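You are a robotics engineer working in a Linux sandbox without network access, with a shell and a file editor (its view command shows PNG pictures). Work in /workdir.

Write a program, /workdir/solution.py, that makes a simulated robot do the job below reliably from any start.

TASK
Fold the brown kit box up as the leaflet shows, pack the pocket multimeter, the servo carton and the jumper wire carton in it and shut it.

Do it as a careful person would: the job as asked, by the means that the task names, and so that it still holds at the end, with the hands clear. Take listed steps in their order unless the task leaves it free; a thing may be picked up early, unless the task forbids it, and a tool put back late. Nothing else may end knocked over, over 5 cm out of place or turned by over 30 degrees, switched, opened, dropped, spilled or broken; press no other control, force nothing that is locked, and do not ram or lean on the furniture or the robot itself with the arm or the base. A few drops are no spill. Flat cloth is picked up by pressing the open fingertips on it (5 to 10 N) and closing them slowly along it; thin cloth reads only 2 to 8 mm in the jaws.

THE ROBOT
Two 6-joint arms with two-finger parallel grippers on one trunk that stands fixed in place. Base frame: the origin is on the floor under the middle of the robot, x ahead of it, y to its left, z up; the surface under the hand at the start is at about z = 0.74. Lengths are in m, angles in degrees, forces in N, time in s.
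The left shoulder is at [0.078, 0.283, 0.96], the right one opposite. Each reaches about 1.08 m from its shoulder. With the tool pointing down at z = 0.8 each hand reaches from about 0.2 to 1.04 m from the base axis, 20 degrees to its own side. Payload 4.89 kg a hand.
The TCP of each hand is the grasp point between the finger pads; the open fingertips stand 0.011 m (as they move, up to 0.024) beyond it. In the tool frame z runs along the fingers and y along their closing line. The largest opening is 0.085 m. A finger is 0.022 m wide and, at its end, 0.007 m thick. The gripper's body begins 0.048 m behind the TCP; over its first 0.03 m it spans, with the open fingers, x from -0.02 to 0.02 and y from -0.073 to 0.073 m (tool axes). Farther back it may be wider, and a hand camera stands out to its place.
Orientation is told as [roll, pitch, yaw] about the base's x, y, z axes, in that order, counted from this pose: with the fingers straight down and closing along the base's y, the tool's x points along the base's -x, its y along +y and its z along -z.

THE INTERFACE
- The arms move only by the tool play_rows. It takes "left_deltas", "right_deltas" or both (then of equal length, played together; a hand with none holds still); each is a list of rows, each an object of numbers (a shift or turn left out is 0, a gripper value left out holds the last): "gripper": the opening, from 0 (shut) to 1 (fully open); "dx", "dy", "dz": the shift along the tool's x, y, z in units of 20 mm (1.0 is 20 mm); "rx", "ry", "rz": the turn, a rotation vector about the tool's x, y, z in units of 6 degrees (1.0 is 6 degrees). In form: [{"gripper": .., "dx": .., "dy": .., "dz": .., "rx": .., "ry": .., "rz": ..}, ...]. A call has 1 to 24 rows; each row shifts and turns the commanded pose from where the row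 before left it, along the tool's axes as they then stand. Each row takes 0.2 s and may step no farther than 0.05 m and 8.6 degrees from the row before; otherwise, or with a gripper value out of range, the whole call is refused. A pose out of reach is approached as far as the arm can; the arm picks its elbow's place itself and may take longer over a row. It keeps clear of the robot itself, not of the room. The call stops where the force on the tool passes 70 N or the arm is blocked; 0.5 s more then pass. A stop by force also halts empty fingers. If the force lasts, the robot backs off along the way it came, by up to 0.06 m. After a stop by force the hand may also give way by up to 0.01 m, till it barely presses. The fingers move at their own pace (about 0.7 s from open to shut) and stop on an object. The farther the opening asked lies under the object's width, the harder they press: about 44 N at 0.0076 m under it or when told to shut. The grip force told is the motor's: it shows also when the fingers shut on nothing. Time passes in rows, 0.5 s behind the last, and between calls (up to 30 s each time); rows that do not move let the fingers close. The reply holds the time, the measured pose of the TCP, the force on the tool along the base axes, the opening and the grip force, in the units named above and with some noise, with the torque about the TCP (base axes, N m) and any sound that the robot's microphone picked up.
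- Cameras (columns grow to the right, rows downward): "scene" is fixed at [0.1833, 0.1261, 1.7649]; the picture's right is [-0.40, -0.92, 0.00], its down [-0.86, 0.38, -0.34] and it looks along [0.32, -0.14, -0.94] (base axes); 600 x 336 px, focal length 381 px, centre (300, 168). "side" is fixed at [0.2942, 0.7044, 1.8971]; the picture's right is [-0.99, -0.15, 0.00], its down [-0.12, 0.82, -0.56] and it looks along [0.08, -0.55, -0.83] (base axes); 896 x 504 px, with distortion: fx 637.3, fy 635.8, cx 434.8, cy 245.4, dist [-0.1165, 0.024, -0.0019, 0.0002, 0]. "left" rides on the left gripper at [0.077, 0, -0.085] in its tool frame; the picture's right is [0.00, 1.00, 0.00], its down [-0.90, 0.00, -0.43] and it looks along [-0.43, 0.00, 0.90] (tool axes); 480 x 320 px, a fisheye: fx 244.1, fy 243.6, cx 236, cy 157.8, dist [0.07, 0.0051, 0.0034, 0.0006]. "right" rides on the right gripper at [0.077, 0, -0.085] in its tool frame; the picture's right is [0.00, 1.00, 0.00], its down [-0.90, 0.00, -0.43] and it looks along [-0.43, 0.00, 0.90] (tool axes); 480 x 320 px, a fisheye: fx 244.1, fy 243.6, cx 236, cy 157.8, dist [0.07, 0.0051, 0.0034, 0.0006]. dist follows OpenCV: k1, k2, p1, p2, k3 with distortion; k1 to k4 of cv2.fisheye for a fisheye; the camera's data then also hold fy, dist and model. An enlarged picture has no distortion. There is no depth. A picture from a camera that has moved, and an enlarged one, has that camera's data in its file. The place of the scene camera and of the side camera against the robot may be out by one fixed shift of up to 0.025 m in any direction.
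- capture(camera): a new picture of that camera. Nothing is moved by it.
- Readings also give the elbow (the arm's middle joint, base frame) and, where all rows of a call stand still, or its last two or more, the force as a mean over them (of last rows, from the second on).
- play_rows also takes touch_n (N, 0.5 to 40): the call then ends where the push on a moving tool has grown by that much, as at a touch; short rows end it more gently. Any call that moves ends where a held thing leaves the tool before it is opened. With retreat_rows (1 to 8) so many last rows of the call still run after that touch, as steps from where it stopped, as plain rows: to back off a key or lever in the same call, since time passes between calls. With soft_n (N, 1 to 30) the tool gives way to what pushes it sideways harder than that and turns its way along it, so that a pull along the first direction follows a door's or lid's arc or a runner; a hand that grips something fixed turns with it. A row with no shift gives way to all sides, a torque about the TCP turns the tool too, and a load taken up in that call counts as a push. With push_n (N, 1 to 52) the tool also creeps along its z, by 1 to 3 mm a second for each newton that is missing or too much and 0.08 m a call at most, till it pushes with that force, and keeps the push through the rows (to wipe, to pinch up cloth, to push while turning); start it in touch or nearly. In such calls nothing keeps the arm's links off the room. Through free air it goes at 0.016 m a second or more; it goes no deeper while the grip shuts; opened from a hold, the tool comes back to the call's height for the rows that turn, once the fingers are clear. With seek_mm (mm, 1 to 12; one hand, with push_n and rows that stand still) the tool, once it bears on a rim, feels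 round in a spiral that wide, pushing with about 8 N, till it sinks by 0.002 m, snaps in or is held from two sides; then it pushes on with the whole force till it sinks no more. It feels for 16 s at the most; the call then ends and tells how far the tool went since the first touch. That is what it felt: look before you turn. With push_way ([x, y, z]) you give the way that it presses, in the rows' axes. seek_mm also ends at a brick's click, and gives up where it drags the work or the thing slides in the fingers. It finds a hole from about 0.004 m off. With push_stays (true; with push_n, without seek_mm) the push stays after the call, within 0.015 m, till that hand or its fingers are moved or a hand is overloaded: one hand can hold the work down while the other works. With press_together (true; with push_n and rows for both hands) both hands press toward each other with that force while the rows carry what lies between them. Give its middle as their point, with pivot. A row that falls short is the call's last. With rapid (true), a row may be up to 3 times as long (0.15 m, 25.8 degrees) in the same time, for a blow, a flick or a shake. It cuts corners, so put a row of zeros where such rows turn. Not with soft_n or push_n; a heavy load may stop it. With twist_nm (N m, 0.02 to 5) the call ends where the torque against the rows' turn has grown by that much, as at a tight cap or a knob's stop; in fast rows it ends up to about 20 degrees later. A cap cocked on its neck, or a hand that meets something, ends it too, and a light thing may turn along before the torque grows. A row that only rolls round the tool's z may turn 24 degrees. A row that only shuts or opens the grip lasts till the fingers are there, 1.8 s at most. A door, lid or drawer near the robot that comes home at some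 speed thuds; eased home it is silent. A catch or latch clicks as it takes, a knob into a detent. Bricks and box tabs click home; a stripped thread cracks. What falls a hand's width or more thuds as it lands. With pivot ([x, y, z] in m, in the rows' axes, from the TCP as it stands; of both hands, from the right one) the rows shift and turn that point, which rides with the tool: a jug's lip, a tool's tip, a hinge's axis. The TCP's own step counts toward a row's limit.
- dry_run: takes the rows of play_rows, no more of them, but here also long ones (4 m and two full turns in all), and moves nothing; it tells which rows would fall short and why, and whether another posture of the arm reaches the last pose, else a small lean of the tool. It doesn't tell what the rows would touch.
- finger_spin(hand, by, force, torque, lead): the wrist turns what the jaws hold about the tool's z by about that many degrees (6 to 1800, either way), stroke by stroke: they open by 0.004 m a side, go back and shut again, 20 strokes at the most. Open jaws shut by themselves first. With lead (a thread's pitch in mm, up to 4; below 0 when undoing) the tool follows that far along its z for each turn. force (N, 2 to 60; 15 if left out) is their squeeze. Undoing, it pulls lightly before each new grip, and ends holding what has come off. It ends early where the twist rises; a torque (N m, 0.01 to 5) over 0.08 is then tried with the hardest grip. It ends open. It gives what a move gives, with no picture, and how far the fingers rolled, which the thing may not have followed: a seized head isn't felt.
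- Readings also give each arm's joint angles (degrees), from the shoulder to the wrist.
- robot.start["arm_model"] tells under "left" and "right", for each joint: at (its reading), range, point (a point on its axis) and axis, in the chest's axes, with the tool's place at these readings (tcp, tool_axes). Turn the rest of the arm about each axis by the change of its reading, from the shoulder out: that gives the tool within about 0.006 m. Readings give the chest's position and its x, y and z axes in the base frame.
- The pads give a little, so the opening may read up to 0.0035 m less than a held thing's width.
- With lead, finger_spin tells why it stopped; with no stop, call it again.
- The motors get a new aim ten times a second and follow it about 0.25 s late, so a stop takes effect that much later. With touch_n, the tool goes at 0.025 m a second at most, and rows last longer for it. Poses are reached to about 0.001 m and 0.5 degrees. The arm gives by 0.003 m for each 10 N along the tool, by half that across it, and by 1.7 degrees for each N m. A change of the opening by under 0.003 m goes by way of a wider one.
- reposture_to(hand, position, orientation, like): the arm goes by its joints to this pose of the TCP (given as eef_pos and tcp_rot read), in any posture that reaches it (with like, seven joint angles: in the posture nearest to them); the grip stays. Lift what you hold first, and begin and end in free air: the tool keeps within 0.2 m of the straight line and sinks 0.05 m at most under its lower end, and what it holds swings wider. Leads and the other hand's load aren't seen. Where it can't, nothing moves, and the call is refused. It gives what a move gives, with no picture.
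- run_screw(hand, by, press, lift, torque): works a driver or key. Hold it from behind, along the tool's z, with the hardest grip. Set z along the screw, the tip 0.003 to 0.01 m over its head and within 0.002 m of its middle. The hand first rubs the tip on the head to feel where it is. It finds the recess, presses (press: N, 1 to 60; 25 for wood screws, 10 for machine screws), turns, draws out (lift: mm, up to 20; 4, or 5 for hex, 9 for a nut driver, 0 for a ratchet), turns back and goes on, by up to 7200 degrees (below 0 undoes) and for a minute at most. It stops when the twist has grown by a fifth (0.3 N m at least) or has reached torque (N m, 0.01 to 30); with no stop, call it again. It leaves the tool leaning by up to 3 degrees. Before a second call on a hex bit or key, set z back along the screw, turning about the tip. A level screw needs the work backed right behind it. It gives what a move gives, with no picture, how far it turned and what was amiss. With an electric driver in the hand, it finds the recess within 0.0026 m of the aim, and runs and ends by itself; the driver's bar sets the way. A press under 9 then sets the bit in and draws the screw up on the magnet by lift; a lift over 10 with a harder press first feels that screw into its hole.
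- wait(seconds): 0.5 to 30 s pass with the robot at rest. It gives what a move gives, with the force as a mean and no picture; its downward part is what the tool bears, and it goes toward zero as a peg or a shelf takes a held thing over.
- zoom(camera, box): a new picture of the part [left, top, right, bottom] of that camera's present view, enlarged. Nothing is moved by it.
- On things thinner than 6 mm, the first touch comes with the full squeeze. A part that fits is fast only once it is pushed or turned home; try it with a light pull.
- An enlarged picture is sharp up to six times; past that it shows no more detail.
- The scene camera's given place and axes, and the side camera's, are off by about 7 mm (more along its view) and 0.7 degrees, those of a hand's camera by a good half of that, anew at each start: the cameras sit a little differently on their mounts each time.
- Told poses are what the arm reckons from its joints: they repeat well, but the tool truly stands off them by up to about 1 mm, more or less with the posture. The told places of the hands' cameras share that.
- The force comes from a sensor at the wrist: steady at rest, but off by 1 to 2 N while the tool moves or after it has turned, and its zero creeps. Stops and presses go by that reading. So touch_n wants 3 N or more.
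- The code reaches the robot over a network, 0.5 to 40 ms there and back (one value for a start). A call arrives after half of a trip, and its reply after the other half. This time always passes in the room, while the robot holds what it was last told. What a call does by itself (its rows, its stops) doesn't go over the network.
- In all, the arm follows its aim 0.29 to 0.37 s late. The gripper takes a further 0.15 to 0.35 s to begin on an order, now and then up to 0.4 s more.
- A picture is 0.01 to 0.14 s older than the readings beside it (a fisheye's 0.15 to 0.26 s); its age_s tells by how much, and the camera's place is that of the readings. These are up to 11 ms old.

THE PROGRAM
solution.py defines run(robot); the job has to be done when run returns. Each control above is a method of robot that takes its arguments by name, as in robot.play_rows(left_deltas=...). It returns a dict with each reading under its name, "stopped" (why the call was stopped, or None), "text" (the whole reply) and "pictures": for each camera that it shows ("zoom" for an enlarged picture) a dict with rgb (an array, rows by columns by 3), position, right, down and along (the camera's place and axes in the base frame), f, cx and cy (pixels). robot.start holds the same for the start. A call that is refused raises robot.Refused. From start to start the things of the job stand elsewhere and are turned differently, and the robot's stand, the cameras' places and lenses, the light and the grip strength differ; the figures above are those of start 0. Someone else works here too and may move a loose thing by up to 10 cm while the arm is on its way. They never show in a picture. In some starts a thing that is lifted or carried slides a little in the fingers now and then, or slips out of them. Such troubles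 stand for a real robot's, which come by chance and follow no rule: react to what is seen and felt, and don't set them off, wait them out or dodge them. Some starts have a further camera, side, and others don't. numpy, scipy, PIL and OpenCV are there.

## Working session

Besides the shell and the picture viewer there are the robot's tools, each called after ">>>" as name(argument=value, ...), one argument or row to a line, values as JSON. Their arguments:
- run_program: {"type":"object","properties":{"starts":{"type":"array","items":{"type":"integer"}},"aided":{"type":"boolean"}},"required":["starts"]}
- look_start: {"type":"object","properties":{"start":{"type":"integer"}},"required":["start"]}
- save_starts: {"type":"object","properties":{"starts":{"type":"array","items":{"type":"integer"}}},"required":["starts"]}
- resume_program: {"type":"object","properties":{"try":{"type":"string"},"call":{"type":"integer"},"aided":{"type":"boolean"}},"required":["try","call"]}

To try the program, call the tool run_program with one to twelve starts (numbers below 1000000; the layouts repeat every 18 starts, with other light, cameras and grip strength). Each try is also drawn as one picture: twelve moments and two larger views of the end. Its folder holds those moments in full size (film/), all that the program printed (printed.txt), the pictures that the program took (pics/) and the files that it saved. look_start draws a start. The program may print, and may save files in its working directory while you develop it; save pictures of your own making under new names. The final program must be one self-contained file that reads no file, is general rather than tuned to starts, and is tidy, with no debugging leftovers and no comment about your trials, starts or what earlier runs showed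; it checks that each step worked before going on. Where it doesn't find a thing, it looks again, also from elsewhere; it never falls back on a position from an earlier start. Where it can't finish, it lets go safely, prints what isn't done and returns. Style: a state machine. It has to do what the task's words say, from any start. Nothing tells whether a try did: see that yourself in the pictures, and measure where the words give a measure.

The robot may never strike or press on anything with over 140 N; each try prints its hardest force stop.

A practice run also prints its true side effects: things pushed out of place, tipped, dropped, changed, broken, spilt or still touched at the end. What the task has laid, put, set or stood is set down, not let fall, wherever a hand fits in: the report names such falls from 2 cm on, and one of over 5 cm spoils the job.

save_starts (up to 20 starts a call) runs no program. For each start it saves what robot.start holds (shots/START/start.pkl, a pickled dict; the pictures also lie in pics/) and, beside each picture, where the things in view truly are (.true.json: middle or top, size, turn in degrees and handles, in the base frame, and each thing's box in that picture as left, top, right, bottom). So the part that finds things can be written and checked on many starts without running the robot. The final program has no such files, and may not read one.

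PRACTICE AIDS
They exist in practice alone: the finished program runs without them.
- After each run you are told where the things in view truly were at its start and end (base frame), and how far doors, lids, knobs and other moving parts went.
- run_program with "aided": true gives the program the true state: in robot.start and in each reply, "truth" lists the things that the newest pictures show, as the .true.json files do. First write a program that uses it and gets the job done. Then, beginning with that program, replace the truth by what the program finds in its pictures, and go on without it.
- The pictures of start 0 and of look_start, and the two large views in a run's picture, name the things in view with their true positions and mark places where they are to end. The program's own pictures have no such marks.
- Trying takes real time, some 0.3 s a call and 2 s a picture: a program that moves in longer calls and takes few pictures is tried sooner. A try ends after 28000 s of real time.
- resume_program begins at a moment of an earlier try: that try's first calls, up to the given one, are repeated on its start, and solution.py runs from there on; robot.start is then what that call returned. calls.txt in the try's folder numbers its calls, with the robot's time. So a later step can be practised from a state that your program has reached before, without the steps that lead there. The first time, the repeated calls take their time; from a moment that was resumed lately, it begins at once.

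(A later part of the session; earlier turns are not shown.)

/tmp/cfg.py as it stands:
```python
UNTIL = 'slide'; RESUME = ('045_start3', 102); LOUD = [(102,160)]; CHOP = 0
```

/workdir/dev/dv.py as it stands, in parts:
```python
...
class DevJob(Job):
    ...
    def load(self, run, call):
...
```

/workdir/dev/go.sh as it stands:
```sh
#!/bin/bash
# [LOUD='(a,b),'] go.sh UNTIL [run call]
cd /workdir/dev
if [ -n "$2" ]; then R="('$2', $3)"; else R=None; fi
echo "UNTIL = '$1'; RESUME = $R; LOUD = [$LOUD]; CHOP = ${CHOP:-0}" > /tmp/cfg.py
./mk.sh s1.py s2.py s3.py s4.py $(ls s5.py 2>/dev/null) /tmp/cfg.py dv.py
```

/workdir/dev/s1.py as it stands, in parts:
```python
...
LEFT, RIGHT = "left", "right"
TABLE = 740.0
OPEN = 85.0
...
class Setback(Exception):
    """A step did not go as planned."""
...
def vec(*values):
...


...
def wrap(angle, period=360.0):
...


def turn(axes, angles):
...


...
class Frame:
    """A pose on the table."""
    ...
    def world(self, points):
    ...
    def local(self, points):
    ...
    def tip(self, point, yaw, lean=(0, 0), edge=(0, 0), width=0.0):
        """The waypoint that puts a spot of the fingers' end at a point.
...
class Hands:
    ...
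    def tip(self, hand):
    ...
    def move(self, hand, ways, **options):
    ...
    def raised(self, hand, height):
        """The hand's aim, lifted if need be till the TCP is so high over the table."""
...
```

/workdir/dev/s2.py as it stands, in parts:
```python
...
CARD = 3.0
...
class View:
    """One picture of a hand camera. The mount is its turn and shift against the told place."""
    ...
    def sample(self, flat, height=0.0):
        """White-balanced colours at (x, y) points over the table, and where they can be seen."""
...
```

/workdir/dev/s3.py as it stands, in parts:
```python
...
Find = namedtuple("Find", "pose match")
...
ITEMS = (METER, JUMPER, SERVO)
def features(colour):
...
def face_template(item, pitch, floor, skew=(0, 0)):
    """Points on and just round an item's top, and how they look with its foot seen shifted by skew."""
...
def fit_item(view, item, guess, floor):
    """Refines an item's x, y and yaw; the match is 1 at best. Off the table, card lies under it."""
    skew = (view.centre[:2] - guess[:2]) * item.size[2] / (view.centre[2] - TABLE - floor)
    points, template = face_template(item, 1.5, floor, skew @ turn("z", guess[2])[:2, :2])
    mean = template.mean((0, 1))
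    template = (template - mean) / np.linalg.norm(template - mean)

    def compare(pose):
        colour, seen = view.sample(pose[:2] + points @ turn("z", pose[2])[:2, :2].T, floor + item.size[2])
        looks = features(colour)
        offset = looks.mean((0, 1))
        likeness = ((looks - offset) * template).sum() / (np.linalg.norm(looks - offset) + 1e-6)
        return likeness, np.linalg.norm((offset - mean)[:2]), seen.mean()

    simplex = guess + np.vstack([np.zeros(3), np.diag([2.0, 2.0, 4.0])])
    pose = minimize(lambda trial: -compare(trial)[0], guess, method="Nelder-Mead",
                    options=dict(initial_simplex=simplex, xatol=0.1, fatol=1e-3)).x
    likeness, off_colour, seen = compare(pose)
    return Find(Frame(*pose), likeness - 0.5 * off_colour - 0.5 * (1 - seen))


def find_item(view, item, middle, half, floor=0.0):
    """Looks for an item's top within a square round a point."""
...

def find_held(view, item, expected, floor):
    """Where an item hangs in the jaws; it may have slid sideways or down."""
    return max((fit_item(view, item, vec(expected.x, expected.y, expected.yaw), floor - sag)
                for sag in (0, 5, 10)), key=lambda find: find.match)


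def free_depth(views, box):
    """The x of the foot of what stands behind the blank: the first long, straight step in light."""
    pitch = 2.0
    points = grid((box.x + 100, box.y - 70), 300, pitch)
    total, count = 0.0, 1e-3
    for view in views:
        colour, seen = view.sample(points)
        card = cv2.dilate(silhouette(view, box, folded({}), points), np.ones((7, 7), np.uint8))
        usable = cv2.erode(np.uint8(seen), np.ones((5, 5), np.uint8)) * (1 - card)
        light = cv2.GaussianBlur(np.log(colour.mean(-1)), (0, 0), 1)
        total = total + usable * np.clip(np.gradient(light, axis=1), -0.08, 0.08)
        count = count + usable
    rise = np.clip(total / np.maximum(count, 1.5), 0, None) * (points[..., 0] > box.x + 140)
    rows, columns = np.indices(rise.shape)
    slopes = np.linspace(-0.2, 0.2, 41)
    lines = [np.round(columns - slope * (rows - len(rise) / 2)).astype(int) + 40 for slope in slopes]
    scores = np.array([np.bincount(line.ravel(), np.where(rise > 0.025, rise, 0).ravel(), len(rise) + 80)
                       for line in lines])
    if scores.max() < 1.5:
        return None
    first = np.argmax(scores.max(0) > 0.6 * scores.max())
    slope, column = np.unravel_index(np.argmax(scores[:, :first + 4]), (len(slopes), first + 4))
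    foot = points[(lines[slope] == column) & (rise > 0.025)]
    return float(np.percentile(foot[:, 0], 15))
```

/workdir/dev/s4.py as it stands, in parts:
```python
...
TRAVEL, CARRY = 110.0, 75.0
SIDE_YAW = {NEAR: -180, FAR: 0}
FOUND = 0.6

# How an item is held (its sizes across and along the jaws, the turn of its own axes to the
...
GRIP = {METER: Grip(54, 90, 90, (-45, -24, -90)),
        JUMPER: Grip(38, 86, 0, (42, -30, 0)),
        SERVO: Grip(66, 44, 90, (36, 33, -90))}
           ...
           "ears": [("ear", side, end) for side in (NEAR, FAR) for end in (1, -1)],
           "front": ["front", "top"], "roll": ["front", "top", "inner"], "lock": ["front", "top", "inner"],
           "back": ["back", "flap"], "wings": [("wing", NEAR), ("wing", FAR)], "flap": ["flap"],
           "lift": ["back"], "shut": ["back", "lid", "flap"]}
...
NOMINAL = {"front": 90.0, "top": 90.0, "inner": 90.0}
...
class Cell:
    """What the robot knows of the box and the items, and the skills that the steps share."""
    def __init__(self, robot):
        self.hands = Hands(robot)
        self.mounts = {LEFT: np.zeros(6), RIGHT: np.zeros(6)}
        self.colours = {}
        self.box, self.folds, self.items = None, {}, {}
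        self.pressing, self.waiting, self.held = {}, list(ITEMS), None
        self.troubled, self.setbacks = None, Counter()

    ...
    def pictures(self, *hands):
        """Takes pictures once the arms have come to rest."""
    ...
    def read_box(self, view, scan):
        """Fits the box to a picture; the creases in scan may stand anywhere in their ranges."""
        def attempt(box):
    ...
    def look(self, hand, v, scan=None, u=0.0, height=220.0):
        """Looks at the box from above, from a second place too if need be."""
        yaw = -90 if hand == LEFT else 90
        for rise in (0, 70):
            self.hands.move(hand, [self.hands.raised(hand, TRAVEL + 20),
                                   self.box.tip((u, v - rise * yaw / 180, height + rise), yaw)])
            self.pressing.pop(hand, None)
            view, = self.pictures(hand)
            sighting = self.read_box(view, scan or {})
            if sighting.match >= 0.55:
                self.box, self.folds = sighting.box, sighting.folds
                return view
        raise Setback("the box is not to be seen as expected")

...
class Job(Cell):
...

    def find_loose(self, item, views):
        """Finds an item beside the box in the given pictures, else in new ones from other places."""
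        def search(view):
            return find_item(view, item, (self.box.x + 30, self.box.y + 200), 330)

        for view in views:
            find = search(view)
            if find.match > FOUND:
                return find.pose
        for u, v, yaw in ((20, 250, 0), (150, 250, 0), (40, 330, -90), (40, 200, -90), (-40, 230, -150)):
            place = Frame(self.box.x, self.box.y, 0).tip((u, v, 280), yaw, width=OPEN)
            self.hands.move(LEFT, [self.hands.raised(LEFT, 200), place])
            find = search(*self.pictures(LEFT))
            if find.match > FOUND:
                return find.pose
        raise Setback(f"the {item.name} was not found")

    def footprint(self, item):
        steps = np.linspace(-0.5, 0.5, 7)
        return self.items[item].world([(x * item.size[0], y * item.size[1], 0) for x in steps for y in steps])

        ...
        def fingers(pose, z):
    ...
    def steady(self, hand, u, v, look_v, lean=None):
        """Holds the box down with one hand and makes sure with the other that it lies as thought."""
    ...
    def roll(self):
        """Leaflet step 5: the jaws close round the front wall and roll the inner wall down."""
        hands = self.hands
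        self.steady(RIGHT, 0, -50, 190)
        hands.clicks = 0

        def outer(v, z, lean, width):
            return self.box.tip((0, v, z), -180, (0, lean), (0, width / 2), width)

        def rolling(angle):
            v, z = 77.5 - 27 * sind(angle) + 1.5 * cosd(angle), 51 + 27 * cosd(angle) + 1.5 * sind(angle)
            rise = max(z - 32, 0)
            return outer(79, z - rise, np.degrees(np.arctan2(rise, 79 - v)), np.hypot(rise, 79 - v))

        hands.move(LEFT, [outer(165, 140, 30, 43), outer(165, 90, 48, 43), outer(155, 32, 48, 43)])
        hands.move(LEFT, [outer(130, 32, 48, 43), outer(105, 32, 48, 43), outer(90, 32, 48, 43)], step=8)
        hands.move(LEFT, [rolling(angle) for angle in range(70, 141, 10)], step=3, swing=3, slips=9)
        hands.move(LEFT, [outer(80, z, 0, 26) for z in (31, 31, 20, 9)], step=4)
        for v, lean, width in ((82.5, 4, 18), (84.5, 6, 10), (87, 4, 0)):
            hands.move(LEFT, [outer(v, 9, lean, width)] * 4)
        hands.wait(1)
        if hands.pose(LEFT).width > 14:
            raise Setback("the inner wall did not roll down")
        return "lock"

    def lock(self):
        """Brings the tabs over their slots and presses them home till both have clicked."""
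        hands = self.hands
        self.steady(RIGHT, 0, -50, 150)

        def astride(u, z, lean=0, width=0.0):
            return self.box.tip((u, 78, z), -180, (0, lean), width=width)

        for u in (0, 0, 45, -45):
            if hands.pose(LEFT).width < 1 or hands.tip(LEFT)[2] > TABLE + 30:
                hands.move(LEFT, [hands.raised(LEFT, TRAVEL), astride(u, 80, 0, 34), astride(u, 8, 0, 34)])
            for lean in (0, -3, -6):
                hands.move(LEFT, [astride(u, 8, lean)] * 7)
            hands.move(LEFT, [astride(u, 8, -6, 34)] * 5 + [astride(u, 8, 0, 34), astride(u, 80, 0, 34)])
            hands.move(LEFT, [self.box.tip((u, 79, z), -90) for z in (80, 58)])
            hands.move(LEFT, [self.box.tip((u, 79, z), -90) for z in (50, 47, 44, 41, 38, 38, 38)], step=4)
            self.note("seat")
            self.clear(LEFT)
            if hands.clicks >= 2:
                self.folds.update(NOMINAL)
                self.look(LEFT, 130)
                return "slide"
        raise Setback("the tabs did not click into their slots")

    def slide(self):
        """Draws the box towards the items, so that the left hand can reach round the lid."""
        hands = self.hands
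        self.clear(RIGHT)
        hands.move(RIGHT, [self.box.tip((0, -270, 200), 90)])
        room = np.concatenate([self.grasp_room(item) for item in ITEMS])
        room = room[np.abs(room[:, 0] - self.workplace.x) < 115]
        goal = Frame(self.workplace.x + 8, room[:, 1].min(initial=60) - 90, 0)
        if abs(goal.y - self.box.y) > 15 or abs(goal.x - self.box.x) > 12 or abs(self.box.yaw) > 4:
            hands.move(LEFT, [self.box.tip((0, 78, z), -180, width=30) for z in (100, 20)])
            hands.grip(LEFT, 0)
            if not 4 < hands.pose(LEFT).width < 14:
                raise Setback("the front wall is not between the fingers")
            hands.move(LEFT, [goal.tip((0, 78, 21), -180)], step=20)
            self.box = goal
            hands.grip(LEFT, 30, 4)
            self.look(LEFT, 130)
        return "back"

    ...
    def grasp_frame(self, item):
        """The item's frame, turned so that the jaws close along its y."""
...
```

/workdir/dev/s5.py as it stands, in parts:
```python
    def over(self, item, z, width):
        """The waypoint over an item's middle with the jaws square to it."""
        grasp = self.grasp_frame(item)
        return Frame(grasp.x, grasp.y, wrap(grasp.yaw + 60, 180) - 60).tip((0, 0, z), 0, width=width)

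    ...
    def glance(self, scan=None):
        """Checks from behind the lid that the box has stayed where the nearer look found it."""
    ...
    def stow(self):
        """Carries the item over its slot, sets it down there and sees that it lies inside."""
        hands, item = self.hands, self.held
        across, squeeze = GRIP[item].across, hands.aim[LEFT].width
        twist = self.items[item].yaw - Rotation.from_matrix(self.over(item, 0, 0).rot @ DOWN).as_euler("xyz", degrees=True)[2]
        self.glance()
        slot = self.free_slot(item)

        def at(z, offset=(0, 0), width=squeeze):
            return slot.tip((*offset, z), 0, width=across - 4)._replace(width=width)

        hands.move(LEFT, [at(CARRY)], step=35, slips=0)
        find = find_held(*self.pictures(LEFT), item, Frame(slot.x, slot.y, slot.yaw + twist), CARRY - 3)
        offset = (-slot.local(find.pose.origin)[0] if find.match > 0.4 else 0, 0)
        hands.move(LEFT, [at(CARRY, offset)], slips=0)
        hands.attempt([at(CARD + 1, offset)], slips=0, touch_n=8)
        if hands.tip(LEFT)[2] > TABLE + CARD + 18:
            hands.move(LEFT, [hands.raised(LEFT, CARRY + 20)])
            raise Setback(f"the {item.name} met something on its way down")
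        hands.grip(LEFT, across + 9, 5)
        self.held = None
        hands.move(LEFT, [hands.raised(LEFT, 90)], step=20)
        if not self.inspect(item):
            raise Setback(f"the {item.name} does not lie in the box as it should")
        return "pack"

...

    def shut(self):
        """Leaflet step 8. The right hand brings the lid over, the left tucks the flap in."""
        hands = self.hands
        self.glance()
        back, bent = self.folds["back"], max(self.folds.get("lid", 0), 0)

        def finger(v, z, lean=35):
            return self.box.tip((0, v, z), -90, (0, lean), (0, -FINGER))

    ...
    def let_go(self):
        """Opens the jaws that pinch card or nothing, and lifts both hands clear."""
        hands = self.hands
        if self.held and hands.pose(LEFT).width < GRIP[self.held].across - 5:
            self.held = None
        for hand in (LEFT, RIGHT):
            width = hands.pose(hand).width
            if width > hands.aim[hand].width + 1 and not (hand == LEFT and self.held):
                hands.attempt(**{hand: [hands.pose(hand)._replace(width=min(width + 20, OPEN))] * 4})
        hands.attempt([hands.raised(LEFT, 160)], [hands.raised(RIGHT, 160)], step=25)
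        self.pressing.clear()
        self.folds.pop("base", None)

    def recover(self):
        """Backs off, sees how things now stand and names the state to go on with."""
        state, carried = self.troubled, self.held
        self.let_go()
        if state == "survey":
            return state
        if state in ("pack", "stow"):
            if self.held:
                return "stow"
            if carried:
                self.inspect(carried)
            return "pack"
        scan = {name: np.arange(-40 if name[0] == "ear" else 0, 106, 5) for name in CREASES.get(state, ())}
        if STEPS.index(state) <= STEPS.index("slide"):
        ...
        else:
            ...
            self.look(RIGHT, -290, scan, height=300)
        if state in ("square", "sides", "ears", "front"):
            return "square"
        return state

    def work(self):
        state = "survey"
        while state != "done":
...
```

View /tmp/m.png

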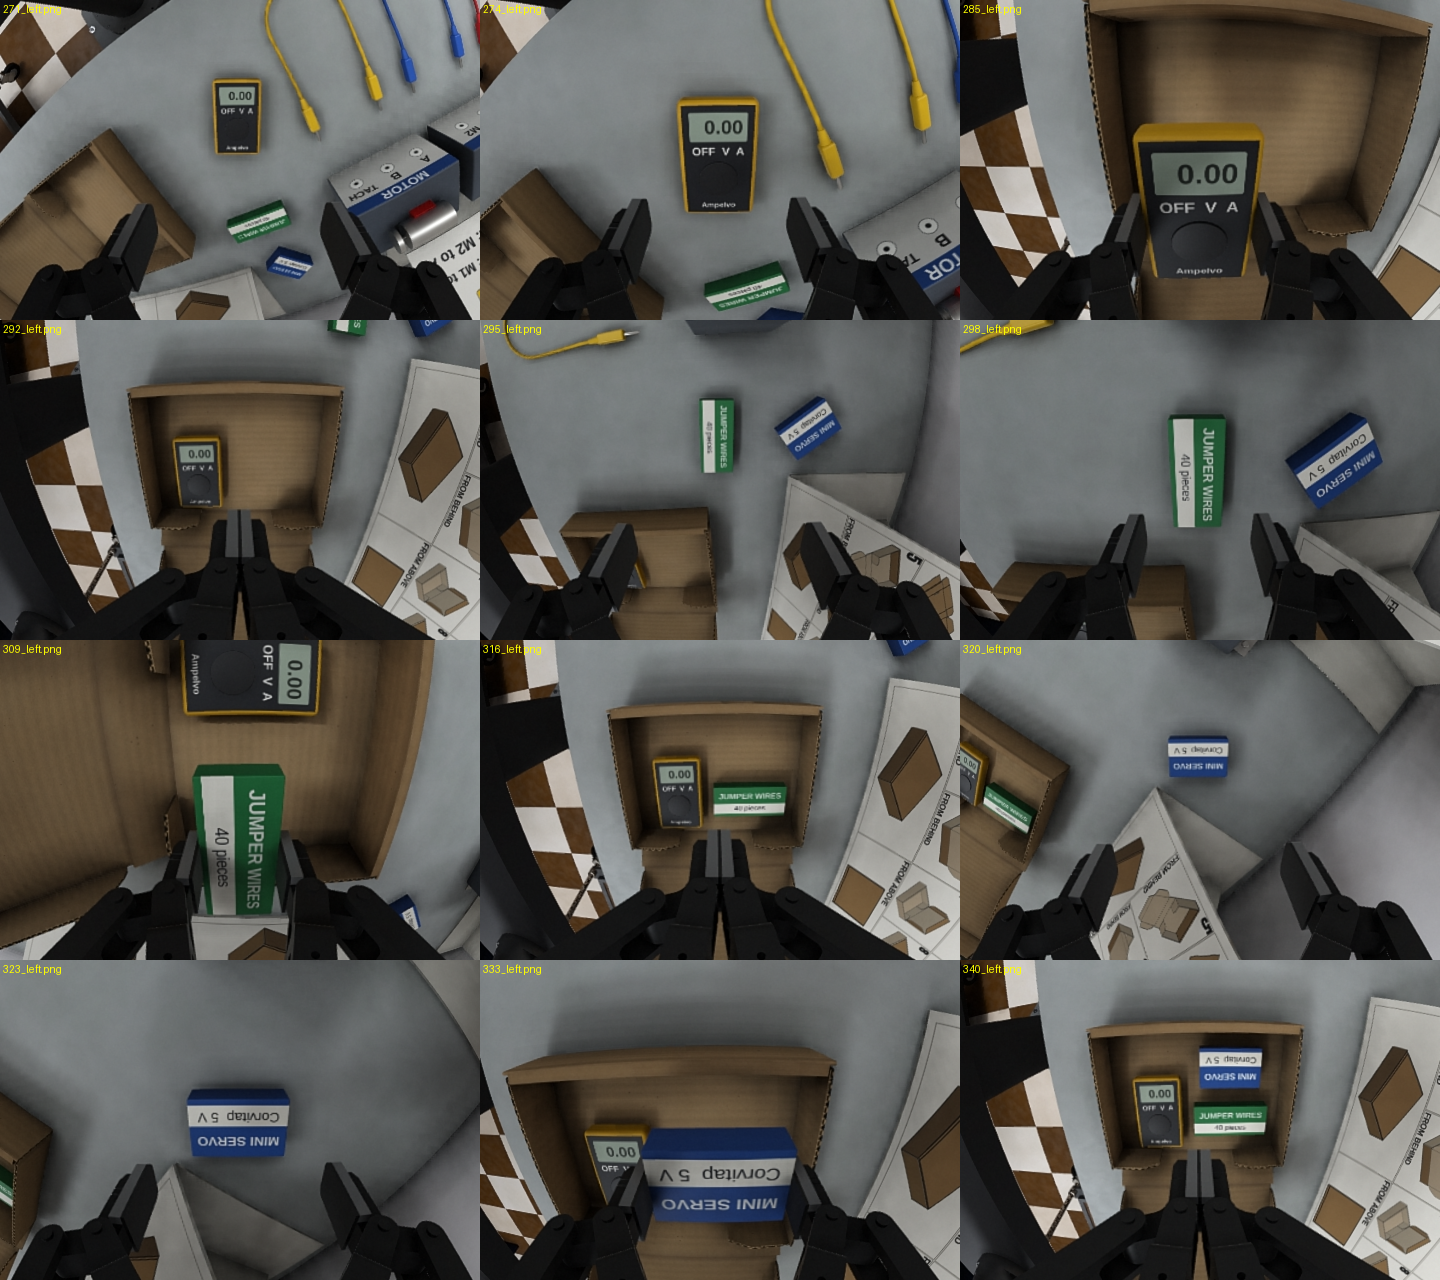

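```bash
cd /workdir/dev; cat > it.py <<'E'
import pickle,sys,types,glob
exec(''.join(open(f'/workdir/dev/{n}.py').read() for n in ('s1','s2','s3')))
np.set_printoptions(precision=2, suppress=True, linewidth=200)
_m = sys.modules['devmod'] = types.ModuleType('devmod')
for _c in (Way, Frame, Item): _c.__module__ = 'devmod'; setattr(_m, _c.__name__, _c)
def records(pattern):
    for fn in sorted(glob.glob(f'/workdir/runs/{pattern}/items.pkl')):
        f=open(fn,'rb')
        while True:
            try: n,name,d,iname,a,k,pose,match,truth=pickle.load(f)
            except EOFError: break
            v=View.__new__(View); v.__dict__.update(d); v.rgb=d['data']['rgb'].astype(np.float32)+2; v.clear=d['clear'].astype(np.float32)
            yield fn.split('/')[-2],n,name,v,[i for i in ITEMS if i.name==iname][0],a,k,pose,match,truth
if __name__=='__main__':
  for run,n,name,v,item,a,k,pose,match,truth in records(sys.argv[1]):
    if not truth or n<200: continue
    floor=round(1000*truth['centre'][2]-740-item.size[2]/2)
    if name=='find_item' and floor<1: continue
    g=vec(pose.x,pose.y,pose.yaw)
    skew = (v.centre[:2] - g[:2]) * item.size[2] / (v.centre[2] - TABLE - floor)
    points, template = face_template(item, 1.5, floor, skew @ turn("z", g[2])[:2, :2])
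    colour, seen = v.sample(g[:2] + points @ turn("z", g[2])[:2, :2].T, floor + item.size[2])
    looks=features(colour); off=looks.mean((0,1)); mean=template.mean((0,1))
    like=((looks-off)*(template-mean)).sum()/np.linalg.norm(looks-off)/np.linalg.norm(template-mean)
    print(run,n,name,item.name[:6],'m%.2f like %.2f seen %.2f'%(match,like,seen.mean()),'off',off-mean,'ground',np.median(colour[0],0))
E
python3 it.py '04[05]_*'
```

```text
045_start0 243 find_held pocket m-0.20 like 0.05 seen 0.72 off [ 0.33 -0.03 -0.2 ] ground [0.46 0.33 0.22]
045_start0 267 find_held pocket m0.55 like 0.72 seen 0.67 off [-0.    0.01 -0.35] ground [0.79 0.6  0.36]
045_start0 274 find_item pocket m0.65 like 0.75 seen 0.89 off [ 0.09  0.05 -0.06] ground [0.55 0.39 0.19]
045_start0 290 find_held jumper m0.47 like 0.73 seen 0.51 off [-0.11  0.05 -0.29] ground [0.33 0.28 0.21]
045_start0 297 find_item jumper m0.82 like 0.86 seen 0.95 off [ 0.01  0.04 -0.15] ground [0.69 0.54 0.39]
045_start0 313 find_held servo  m0.65 like 0.83 seen 0.59 off [ 0.   -0.01 -0.31] ground [0.48 0.37 0.26]
045_start0 320 find_item servo  m0.79 like 0.84 seen 1.00 off [ 0.09 -0.02 -0.23] ground [0.39 0.3  0.22]
045_start14 241 find_held pocket m0.52 like 0.70 seen 0.68 off [ 0.01  0.03 -0.38] ground [0.7  0.55 0.38]
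045_start14 248 find_item pocket m0.65 like 0.75 seen 0.89 off [ 0.1   0.07 -0.12] ground [0.36 0.27 0.2 ]
045_start14 264 find_held jumper m0.49 like 0.78 seen 0.52 off [-0.11  0.06 -0.36] ground [0.29 0.23 0.19]
045_start14 271 find_item jumper m0.84 like 0.88 seen 0.96 off [ 0.01  0.06 -0.17] ground [0.6  0.47 0.33]
045_start14 287 find_held servo  m0.65 like 0.86 seen 0.61 off [-0.03 -0.01 -0.42] ground [0.56 0.44 0.3 ]
045_start14 294 find_item servo  m0.80 like 0.84 seen 1.00 off [ 0.09 -0.01 -0.29] ground [0.37 0.29 0.21]
045_start8 243 find_held pocket m0.49 like 0.67 seen 0.66 off [-0.05 -0.01 -0.23] ground [0.72 0.56 0.4 ]
045_start8 250 find_item pocket m0.62 like 0.71 seen 0.89 off [ 0.06  0.05 -0.17] ground [0.25 0.19 0.14]
045_start8 266 find_held jumper m0.46 like 0.79 seen 0.50 off [-0.14  0.08 -0.38] ground [0.23 0.21 0.2 ]
045_start8 273 find_item jumper m0.83 like 0.88 seen 0.94 off [-0.02  0.04 -0.17] ground [0.7  0.56 0.41]
045_start8 289 find_held servo  m0.60 like 0.83 seen 0.57 off [-0.   -0.03 -0.36] ground [0.17 0.28 0.53]
045_start8 296 find_item servo  m0.77 like 0.81 seen 1.00 off [ 0.08  0.   -0.17] ground [0.18 0.14 0.1 ]
```

```bash
cd /workdir/dev; cat > it2.py <<'E'
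exec(open('/workdir/dev/it.py').read().split("if __name__")[0])
exec(open('/workdir/dev/s4.py').read())
import time
for run in ('045_start0','045_start8','045_start14'):
    L=[]; f=open(f'/workdir/runs/{run}/looks.pkl','rb')
    while True:
        try: L.append(pickle.load(f))
        except EOFError: break
    for _,n,name,v,item,a,k,pose,match,truth in records(run):
        if name!='find_held': continue
        last=[l for l in L if l[0]<n and l[1]['hand']==LEFT][-1]
        c=Cell.__new__(Cell); c.folds=last[6]
        for d in ((0,0,0),(30,-20,5),(-60,50,-15)):
            b=last[5]; c.box=Frame(b.x+d[0],b.y+d[1],b.yaw+d[2])
            s=c.read_box(v,{})
            print(run,n,item.name[:6],d,'m%.2f'%s.match,b.local(s.box.origin)[:2],'%.1f'%(s.box.yaw-b.yaw))
E
python3 it2.py
```

```text
045_start0 243 pocket (0, 0, 0) m0.97 [0.98 0.7 ] -0.0
045_start0 243 pocket (30, -20, 5) m0.97 [1.02 0.71] -0.0
045_start0 243 pocket (-60, 50, -15) m0.97 [0.94 0.71] -0.0
045_start0 267 pocket (0, 0, 0) m0.98 [0.96 0.43] -0.0
045_start0 267 pocket (30, -20, 5) m0.98 [1.02 0.45] -0.1
045_start0 267 pocket (-60, 50, -15) m0.98 [1.02 0.44] -0.1
045_start0 290 jumper (0, 0, 0) m0.94 [-2.13  1.23] 0.2
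045_start0 290 jumper (30, -20, 5) m0.94 [-2.95  1.23] 0.2
045_start0 290 jumper (-60, 50, -15) m0.94 [-2.51  1.23] 0.2
045_start0 313 servo  (0, 0, 0) m0.93 [-0.76  0.26] -0.1
045_start0 313 servo  (30, -20, 5) m0.93 [-0.63  0.27] -0.1
045_start0 313 servo  (-60, 50, -15) m0.94 [-1.07  0.25] -0.1
045_start8 243 pocket (0, 0, 0) m0.96 [1.82 0.74] -0.2
045_start8 243 pocket (30, -20, 5) m0.96 [1.82 0.75] -0.2
045_start8 243 pocket (-60, 50, -15) m0.96 [1.79 0.75] -0.2
045_start8 266 jumper (0, 0, 0) m0.94 [-3.37  2.07] -0.1
045_start8 266 jumper (30, -20, 5) m0.94 [-4.3   2.06] -0.1
045_start8 266 jumper (-60, 50, -15) m0.34 [-35.    2.1] -0.1
045_start8 289 servo  (0, 0, 0) m0.85 [2.56 0.06] 0.1
045_start8 289 servo  (30, -20, 5) m0.86 [2.62 0.06] 0.1
045_start8 289 servo  (-60, 50, -15) m0.88 [-1.72  0.03] 0.1
045_start14 241 pocket (0, 0, 0) m0.96 [1.98 0.9 ] -0.1
045_start14 241 pocket (30, -20, 5) m0.96 [2.01 0.91] -0.1
045_start14 241 pocket (-60, 50, -15) m0.96 [0.1  0.86] -0.1
045_start14 264 jumper (0, 0, 0) m0.46 [11.03  1.2 ] -0.0
045_start14 264 jumper (30, -20, 5) m0.00 [ 30.   -20.01] 5.0
045_start14 264 jumper (-60, 50, -15) m0.39 [-9.99  1.21] 0.1
045_start14 287 servo  (0, 0, 0) m0.88 [-2.13 -0.19] 0.1
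045_start14 287 servo  (30, -20, 5) m0.86 [-2.06 -0.18] 0.1
045_start14 287 servo  (-60, 50, -15) m0.88 [-2.2 -0.2] 0.1
```

```bash
cd /workdir/dev; python3 - <<'E'
s=open('s4.py').read()
a=s.index("    def lock(self):")
b=s.index("    def slide(self):")
s=s[:a]+'''    def lock(self):
        """Brings the tabs over their slots and presses them home; each clicks as it takes."""
        hands, u = self.hands, (0, 0, 45, -45)[self.setbacks["lock"] % 4]
        self.steady(RIGHT, 0, -50, 150)

        def astride(z, lean=0, width=0.0):
            return self.box.tip((u, 78, z), -180, (0, lean), width=width)

        if hands.tip(LEFT)[2] > TABLE + 30:
            hands.move(LEFT, [hands.raised(LEFT, TRAVEL), astride(80, 0, 40), astride(58, 0, 40)])
            hands.move(LEFT, [astride(8, 0, 40)], touch_n=20)
        for lean in (0, -3, -6):
            hands.move(LEFT, [astride(8, lean)] * 7)
        hands.move(LEFT, [astride(8, -6, 34)] * 5 + [astride(8, 0, 34), astride(80, 0, 34)])
        hands.move(LEFT, [self.box.tip((u, 79, z), -90) for z in (80, 58)])
        hands.move(LEFT, [self.box.tip((u, 79, z), -90) for z in (50, 47, 44, 41, 38, 38, 38)], step=4)
        if hands.clicks < 2:
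            raise Setback("the tabs did not click into their slots")
        self.folds.update(NOMINAL)
        self.look(LEFT, 130)
        return "slide"

'''+s[b:]
s=s.replace('''"front": ["front", "top"], "roll": ["front", "top", "inner"], "lock": ["front", "top", "inner"],
''','''"front": ["front", "top"], "roll": ["front"], "lock": ["front"],
''')
s=s.replace('''        hands.move(LEFT, [rolling(angle) for angle in range(70, 141, 10)], step=3, swing=3, slips=9)
''','''        self.folds.update(top=57, inner=40)
        hands.move(LEFT, [rolling(angle) for angle in range(70, 141, 10)], step=3, swing=3, slips=9)
''')
s=s.replace('''        self.pressing, self.waiting, self.held = {}, list(ITEMS), None
''','''        self.pressing, self.waiting, self.held, self.packed = {}, list(ITEMS), None, []
''')
s=s.replace("FOUND = 0.6\n","FOUND = 0.55\n")
open('s4.py','w').write(s)

s=open('s5.py').read()
a=s.index("    def over(self")
b=s.index("    def shut(self):")
s=s[:a]+'''    def pick_frame(self, item):
        """The one of the item's two grasp frames that suits the left wrist."""
        grasp = self.grasp_frame(item)
        return Frame(grasp.x, grasp.y, wrap(grasp.yaw + 60, 180) - 60)

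    def gripping(self, place, z, shift=0.0):
        """The waypoint over a place for the hand that holds an item."""
        across = GRIP[self.held].across
        return place.tip((shift, 0, z), 0, width=across - 4)._replace(width=across - 7)

    def holding(self):
        return self.held and abs(self.hands.pose(LEFT).width - GRIP[self.held].across + 1) <= 4

    def carry(self, ways, **options):
        self.hands.move(LEFT, ways, slips=0, **options)
        if not self.holding():
            raise Setback(f"the {self.held.name} is not between the fingers")

    def set_down(self, place, floor, shift=0.0):
        """Lowers the held item till it touches, lets it go and lifts the hand."""
        hands = self.hands
        hands.attempt([self.gripping(place, floor + 1, shift)], slips=0, touch_n=8)
        if hands.tip(LEFT)[2] > TABLE + floor + 18:
            raise Setback(f"the {self.held.name} met something on its way down")
        hands.grip(LEFT, GRIP[self.held].across + 9, 5)
        self.held = None
        hands.move(LEFT, [hands.raised(LEFT, 90)], step=20)

    def pack(self):
        """Grips the next item and lifts it."""
        if not self.waiting:
            return "shut"
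        hands, item = self.hands, self.waiting[0]

        def over(z, width=min(GRIP[item].across + 18, OPEN)):
            return self.pick_frame(item).tip((0, 0, z), 0, width=width)

        hands.move(LEFT, [hands.raised(LEFT, 160), over(190, OPEN)])
        self.pressing.pop(LEFT, None)
        self.items[item] = self.find_loose(item, self.pictures(LEFT))
        hands.move(LEFT, [over(160), over(70)])
        find = find_item(*self.pictures(LEFT), item, self.items[item].origin, 40)
        if find.match < FOUND:
            raise Setback(f"the {item.name} is no longer under the hand")
        self.items[item] = find.pose
        hands.move(LEFT, [over(70), over(32)])
        if hands.attempt([over(3)], touch_n=8):
            if self.setbacks["pack"] % 2:
                self.waiting.append(self.waiting.pop(0))
            raise Setback(f"a finger met something beside the {item.name}")
        self.held = item
        self.carry([self.gripping(self.pick_frame(item), 3)] * 7)
        self.carry([self.gripping(self.pick_frame(item), CARRY)], step=25)
        return "stow"

    def free_slot(self, item):
        """The place nearest to an item's own slot that leaves room for it and for the fingers."""
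        grip, taken = GRIP[item], np.concatenate(self.packed + [np.full((1, 2), 1e3)])
        places = [(u, v, yaw) for u in range(-48, 49, 3) for v in range(-33, 37, 3) for yaw in (0, -90)]
        for u, v, yaw in sorted(places, key=lambda place: np.linalg.norm(vec(*place) - grip.slot)):
            thing, jaws = vec(grip.along, grip.across) / 2, vec(16, grip.across / 2 + 20)
            if yaw:
                thing, jaws = thing[::-1], jaws[::-1]
            gaps = np.abs(taken - (u, v))
            if (abs(u) + thing[0] <= 86 and -70 <= v - thing[1] and v + thing[1] <= 56
                    and abs(u) + jaws[0] <= 93 and abs(v + 2) + jaws[1] <= 69
                    and not (gaps < thing + 6).all(1).any() and not (gaps < jaws).all(1).any()):
                return Frame(*self.box.world((u, v, 0))[:2], self.box.yaw + yaw)
        raise Setback(f"there is no room for the {item.name}")

    def in_place(self, pose):
        return np.linalg.norm(pose.origin - self.box.origin) < 9 and abs(wrap(pose.yaw - self.box.yaw)) < 3

    def box_moved(self):
        """Looks from behind the lid. Small differences are put down to that view's slant."""
        known = self.box
        self.look(RIGHT, -290, height=300)
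        if self.in_place(known):
            self.box = known
        return self.box is not known

    def stow(self):
        """Carries the item over its slot, sets it down there and sees that it lies inside."""
        item, slot = self.held, self.free_slot(self.held)
        self.carry([self.gripping(slot, CARRY)], step=35)
        view, = self.pictures(LEFT)
        sighting = self.read_box(view, {})
        if not (sighting.match > FOUND and self.in_place(sighting.box)) and self.box_moved():
            return "stow"
        hanging = Frame(slot.x, slot.y, slot.yaw + self.items[item].yaw - self.pick_frame(item).yaw)
        find = find_held(view, item, hanging, slot.rot[:2, 0], CARRY - 3)
        shift = -slot.local(find.pose.origin)[0] if find.match > FOUND else 0.0
        self.carry([self.gripping(slot, CARRY, shift)])
        self.set_down(slot, CARD, shift)
        if not self.inspect(item):
            raise Setback(f"the {item.name} does not lie in the box as it should")
        return "pack"

    def inspect(self, item):
        """Ticks an item off if it is seen in the box, clear of where the wings and the flap go."""
        find = find_item(self.look(LEFT, 5, height=170), item, self.box.origin, 85, CARD)
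        if find.match > FOUND:
            self.items[item] = find.pose
            u, v, _ = self.box.local(self.footprint(item)).T
            if np.abs(u).max() < 92 and -79 < v.min() and v.max() < 64:
                self.waiting.remove(item)
                self.packed.append(np.column_stack([u, v]))
        return item not in self.waiting

'''+s[b:]
s=s.replace('''        self.glance()
        back, bent''','''        self.box_moved()
        back, bent''')
s=s.replace('''        if self.held and hands.pose(LEFT).width < GRIP[self.held].across - 5:
            self.held = None
''','''        hands.attempt(*([hands.aim[hand]] * 3 for hand in (LEFT, RIGHT)))
        if not self.holding():
            self.held = None
''')
s=s.replace('''        if state in ("square", "sides", "ears", "front"):
            return "square"
        return state
''','''        if state in ("square", "sides", "ears", "front"):
            return "square"
        if state in ("roll", "lock"):
            return "lock" if self.folds["front"] > 80 else "front"
        return state
''')
s=s.replace('''        self.let_go()
        print("Not done:"''','''        self.let_go()
        if self.held:
            place = self.pick_frame(self.held)
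            self.carry([self.gripping(place, 160), self.gripping(place, 40)])
            self.set_down(place, 0)
        print("Not done:"''')
open('s5.py','w').write(s)

s=open('s3.py').read()
s=s.replace('''        return likeness, np.linalg.norm((offset - mean)[:2]), seen.mean()
''','''        return likeness, np.linalg.norm((offset - mean)[:2])
''').replace('''        colour, seen = view.sample(pose[:2] + points @ turn("z", pose[2])[:2, :2].T, floor + item.size[2])
''','''        colour, _ = view.sample(pose[:2] + points @ turn("z", pose[2])[:2, :2].T, floor + item.size[2])
''').replace('''    likeness, off_colour, seen = compare(pose)
    return Find(Frame(*pose), likeness - 0.5 * off_colour - 0.5 * (1 - seen))
''','''    likeness, off_colour = compare(pose)
    return Find(Frame(*pose), likeness - 0.5 * off_colour)
''')
a=s.index("def find_held"); b=s.index("def free_depth")
s=s[:a]+'''def find_held(view, item, expected, along, floor):
    """Where an item hangs in the jaws; it may have slid along them or down."""
    return max((fit_item(view, item, vec(*expected.origin[:2] + slide * along, expected.yaw), floor - sag)
                for slide in (0, -16, 16) for sag in (0, 5, 10)), key=lambda find: find.match)


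'''+s[b:]
open('s3.py','w').write(s)
E
cat > it3.py <<'E'
exec(open('/workdir/dev/it.py').read().split("if __name__")[0])
import time
for run,n,name,v,item,a,k,pose,match,truth in records(sys.argv[1]):
    if name=='find_held':
        for al in (vec(1,0),vec(0,1)):
            t=time.time(); f=find_held(v,item,a[0],al,a[1]); print(run,n,'held',item.name[:6],'%.2f'%f.match,f.pose.local(1000*vec(*truth['centre']))[:2],'%.2fs'%(time.time()-t))
        continue
    out=[]
    for it in ITEMS:
        f=find_item(v,it,*a,**k); out.append(('*' if it is item else '')+'%s %.2f'%(it.name[:6],f.match))
    print(run,n,a[1:],out)
E
python3 it3.py '045_start[08]'
```

```text
045_start0 13 (330,) ['*pocket 0.73', 'jumper 0.87', 'servo  0.81']
045_start0 13 (330,) ['pocket 0.73', '*jumper 0.87', 'servo  0.81']
045_start0 13 (330,) ['pocket 0.73', 'jumper 0.87', '*servo  0.81']
045_start0 229 (330,) ['*pocket 0.86', 'jumper 0.45', 'servo  0.90']
045_start0 232 (40,) ['*pocket 0.80', 'jumper -0.07', 'servo  -0.05']
045_start0 243 held pocket 0.28 [392.92  61.38] 0.77s
045_start0 243 held pocket 0.19 [-179.03  308.08] 0.82s
045_start0 250 (85, 3.0) ['*pocket 0.26', 'jumper -0.11', 'servo  -0.05']
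045_start0 254 (330,) ['*pocket 0.86', 'jumper 0.45', 'servo  0.90']
045_start0 257 (40,) ['*pocket 0.80', 'jumper -0.07', 'servo  -0.03']
045_start0 267 held pocket 0.72 [ 1.   -1.66] 0.64s
045_start0 267 held pocket 0.72 [ 0.89 -1.65] 0.59s
045_start0 274 (85, 3.0) ['*pocket 0.70', 'jumper -0.06', 'servo  0.14']
045_start0 277 (330,) ['pocket 0.17', '*jumper 0.87', 'servo  0.81']
045_start0 280 (40,) ['pocket 0.04', '*jumper 0.83', 'servo  -0.10']
045_start0 290 held jumper 0.71 [-4.05  0.75] 0.39s
045_start0 290 held jumper 0.70 [-2.96  0.76] 0.34s
045_start0 297 (85, 3.0) ['pocket 0.67', '*jumper 0.85', 'servo  0.14']
045_start0 300 (330,) ['pocket 0.59', 'jumper 0.73', '*servo  0.86']
045_start0 303 (40,) ['pocket 0.10', 'jumper -0.09', '*servo  0.91']
045_start0 313 held servo  0.85 [-2.01  2.72] 0.44s
045_start0 313 held servo  0.85 [-0.77  2.7 ] 0.42s
045_start0 320 (85, 3.0) ['pocket 0.67', 'jumper 0.84', '*servo  0.79']
045_start8 13 (330,) ['*pocket 0.84', 'jumper 0.89', 'servo  0.87']
045_start8 13 (330,) ['pocket 0.84', '*jumper 0.89', 'servo  0.87']
045_start8 13 (330,) ['pocket 0.84', 'jumper 0.89', '*servo  0.87']
045_start8 230 (330,) ['*pocket 0.84', 'jumper 0.42', 'servo  0.90']
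045_start8 233 (40,) ['*pocket 0.78', 'jumper -0.07', 'servo  -0.05']
045_start8 243 held pocket 0.65 [-1.69  2.34] 0.54s
045_start8 243 held pocket 0.65 [-1.69  2.34] 0.57s
045_start8 250 (85, 3.0) ['*pocket 0.68', 'jumper -0.06', 'servo  0.07']
045_start8 253 (330,) ['pocket 0.22', '*jumper 0.86', 'servo  0.92']
045_start8 256 (40,) ['pocket -0.04', '*jumper 0.84', 'servo  -0.10']
045_start8 266 held jumper 0.71 [-2.05  0.16] 0.37s
045_start8 266 held jumper 0.71 [-1.98  0.15] 0.56s
045_start8 273 (85, 3.0) ['pocket 0.68', '*jumper 0.87', 'servo  0.07']
045_start8 276 (330,) ['pocket 0.27', 'jumper 0.57', '*servo  0.89']
045_start8 279 (40,) ['pocket 0.05', 'jumper -0.17', '*servo  0.89']
045_start8 289 held servo  0.82 [ 1.51 -0.82] 0.39s
045_start8 289 held servo  0.82 [ 1.51 -0.82] 0.36s
045_start8 296 (85, 3.0) ['pocket 0.68', 'jumper 0.85', '*servo  0.77']
```

```bash
cd /workdir/dev; python3 - <<'E'
s=open('s4.py').read()
s=s.replace("FOUND = 0.55\n","FOUND, SURE = 0.55, 0.62\n")
a=s.index("    def find_loose"); b=s.index("    def footprint")
s=s[:a]+s[a:b].replace("> FOUND","> SURE")+s[b:]
s=s.replace("sighting.match >= 0.55","sighting.match > FOUND")
open('s4.py','w').write(s)
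E
cat fakehook.py; sed -n 1,200p fake2.py | head -120; ./go.sh done
```

```text
G['find_item'] = lambda view, item, middle, half, floor=0, G=G, j=j: G['Find'](G['Frame'](*j.box.world((*G['GRIP'][item].slot[:2], 0))[:2], j.box.yaw) if floor else j.items[item], 1)
G['find_held'] = lambda view, item, e, floor, G=G: G['Find'](e, 1)
"""Kinematic stand-in: runs solution.py's motions and reports reach, joint limits and clearances per step."""
import glob, sys, os, pickle, runpy, io, contextlib, numpy as np
sys.path.insert(0, '/workdir/dev')
import arm
from arm import *
class Fake:
    class Refused(Exception): pass
    def __init__(s, n):
        st = pickle.load(open(f'/workdir/shots/{n}/start.pkl', 'rb')); s.lay = layouts()[n]
        s.cmd = {h: (np.array(st[h + '_eef_pos']), rpy(*st[h + '_tcp_rot'])) for h in (L, Rt)}
        s.q = {h: np.array(st[h + '_joint angles'])[IDX] for h in (L, Rt)}; s.w = {L: 0.085, Rt: 0.085}; s.t = 0; s.stat = {}; s.step = ''; s.n = 0
        s.start = dict(st, truth=list(s.lay.values()))
        lf = s.lay.get('box leaflet'); s.leaf = (lf['centre'][0] - 0.0965, lf['centre'][1]) if lf else (0.704, -0.3)
    def reply(s):
        r = dict(stopped=None, text='', time_s=round(s.t, 1), pictures={})
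        for h in (L, Rt):
            p, R = s.cmd[h]
            r.update({h + '_eef_pos': list(p), h + '_tcp_rot': list(Rot.from_matrix(R @ R0).as_euler('xyz', degrees=True)), h + '_wrist_force': [0, 0, 0], h + '_width': max(s.w[h], 0.008) + (0.006 if s.w[h] > 0.02 and s.step == 'pack' else 0), h + '_elbow': [0, 0, 1.3], h + '_ft_torque': [0, 0, 0], h + '_gripper_force': 0})
        return r
    def where(s):
        b = s.job.box
        return '' if b is None else ''.join(' %s[%.0f,%.0f,%.0f y%.0f]' % (h[0], *b.local(1000 * (s.cmd[h][0] + 0.023 * s.cmd[h][1][:, 2])), Rot.from_matrix(s.cmd[h][1] @ R0).as_euler('YXZ', degrees=True)[2]) for h in (L, Rt))
    def low(s, k, v, what):
        d = s.stat.setdefault(s.step, {})
        if k not in d or v < d[k][0]: d[k] = (v, what + (s.where() if k in ('gap', 'lim', 'self', 'leaf', 'table', 'trunk') and v < BAD[k] else ''), s.n)
    def play_rows(s, left_deltas=None, right_deltas=None, **kw):
        s.n += 1; D = {h: d for h, d in ((L, left_deltas), (Rt, right_deltas)) if d}
        for i in range(len(list(D.values())[0])):
            for h, d in D.items():
                r = d[i]; p, R = s.cmd[h]
                p = p + R @ V(*[r.get(k, 0) for k in ('dx', 'dy', 'dz')]) * 0.02
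                R = R @ Rot.from_rotvec(np.radians(V(*[r.get(k, 0) for k in ('rx', 'ry', 'rz')]) * 6)).as_matrix()
                s.cmd[h] = p, R; s.w[h] = r.get('gripper', s.w[h] / 0.085) * 0.085
                q = ik(h, p, R, s.q[h])
                if q is None: s.low('lim', -99, h + ' no ik'); continue
                s.low('jump', -np.abs(q - s.q[h]).max(), h[0] + str(np.abs(q - s.q[h]).argmax()))
                s.q[h] = q; m = limits(h, q); s.low('lim', m.min(), h[0] + str(m.argmin()))
                C = caps(h, q, s.w[h])
                for k, (a, b, rad) in C.items():
                    P = a + np.linspace(0, 1, 6)[:, None] * (b - a)
                    if k not in ('fa', 'fb'): s.low('table', 1000 * (P[:, 2].min() - rad - 0.74), h[0] + k)
                    if k != 'upper':
                        s.low('trunk', 1000 * (np.hypot(np.maximum(P[:, 0] - 0.14, 0), np.maximum(P[:, 2] - 0.80, 0)).min() - rad), h[0] + k)
                    Q = P - V(s.leaf[0], s.leaf[1], 0.74); t = np.clip(Q[:, 0] * 0.454 + Q[:, 2] * 0.891, 0, 0.297)
                    s.low('leaf', 1000 * (np.sqrt((Q[:, 0] - t * 0.454) ** 2 + (Q[:, 2] - t * 0.891) ** 2 + np.maximum(np.abs(Q[:, 1]) - 0.21, 0) ** 2).min() - rad), h[0] + k)
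                for k in ('w2', 'w3', 'cam', 'kn', 'box'):
                    for j in ('upper', 'fore'):
                        if (k, j) != ('w2', 'fore'): s.low('self', 1000 * (segd(*C[k][:2], *C[j][:2]) - C[k][2] - C[j][2]), h[0] + k + '-' + j)
            A, B = caps(L, s.q[L], s.w[L]), caps(Rt, s.q[Rt], s.w[Rt])
            a = np.array([c[0] + np.linspace(0, 1, 12)[:, None] * (c[1] - c[0]) for c in A.values()]); b = np.array([c[0] + np.linspace(0, 1, 12)[:, None] * (c[1] - c[0]) for c in B.values()])
            d = np.linalg.norm(a[:, None, :, None] - b[None, :, None, :], axis=-1).min((2, 3)) - np.array([c[2] for c in A.values()])[:, None] - np.array([c[2] for c in B.values()])
            i_, j_ = np.unravel_index(d.argmin(), d.shape); s.low('gap', 1000 * d.min(), list(A)[i_] + '-' + list(B)[j_])
            s.t += 0.2
        s.t += 0.5
        return s.reply()
    def wait(s, seconds): s.n += 1; s.t += seconds; return s.reply()
    def capture(s, **kw): s.n += 1; return dict(text='', pictures={L: None, Rt: None})
    zoom = capture
BAD = dict(lim=5, gap=30, table=8, leaf=15, trunk=15, self=25, jump=-25)
def check(n, verbose=False):
    os.chdir('/tmp'); G = {}
    exec(compile(''.join(open(p).read() for p in sorted(glob.glob('/workdir/dev/s[1-5].py'))), 'all', 'exec'), G)
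    f = Fake(n); Frame, Sighting = G['Frame'], G['Sighting']
    fr = lambda t, d=0: Frame(1000 * t['centre'][0], 1000 * t['centre'][1], G['wrap'](t['yaw'] + d))
    class V_:
        def __init__(s, hand): s.hand = hand
    class J(G['Job']):
        def pictures(s, *hands): s.hands.wait(0.5); f.pics += len(hands); return [V_(h) for h in hands]
        def read_box(s, view, scan): return Sighting(s.box, s.folds, 1, {})
        def note(s, tag): s.hands.clicks = 2
        def find_loose(s, item, views): return s.items.get(item) or fr(f.lay[item.name])
    G['learn_colours'] = lambda v: (1, 1); G['search_box'] = lambda *a: fr(f.lay['brown kit box'], 180)
    G['fit_box'] = lambda v, b, *a, **k: Sighting(b, {}, 1, {})
    G['free_depth'] = lambda *a: 1000 * f.leaf[0] - 2 * abs(f.lay.get('box leaflet', {'yaw': -90})['yaw'] + 90)
    f.pics = 0; j = f.job = J(f); state = 'survey'
    if os.path.exists('/workdir/dev/fakehook.py'): exec(open('/workdir/dev/fakehook.py').read(), globals() | locals())
    while hasattr(j, state or ''):
        f.step = state; state = getattr(j, state)()
    out = []
    for st, d in f.stat.items():
        bad = [f'{k}={v[0]:.0f}({v[1]}@{v[2]})' for k, v in d.items() if verbose or v[0] < BAD[k]]
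        if bad: out.append(f'{st}: ' + ' '.join(bad))
    return f'{n} ({j.workplace.x:.0f},{j.workplace.y:.0f},{j.box.y:.0f}) t={f.t:.0f} calls={f.n} pics={f.pics}' + ('\n   ' if verbose else ' | ').join([''] + out)
if __name__ == '__main__':
    ns = [int(a) for a in sys.argv[1:] if a.isdigit()]
    from multiprocessing import Pool
    with Pool(2) as P:
        for r in P.starmap(check, [(n, '-v' in sys.argv) for n in ns], 1): print(r)
```

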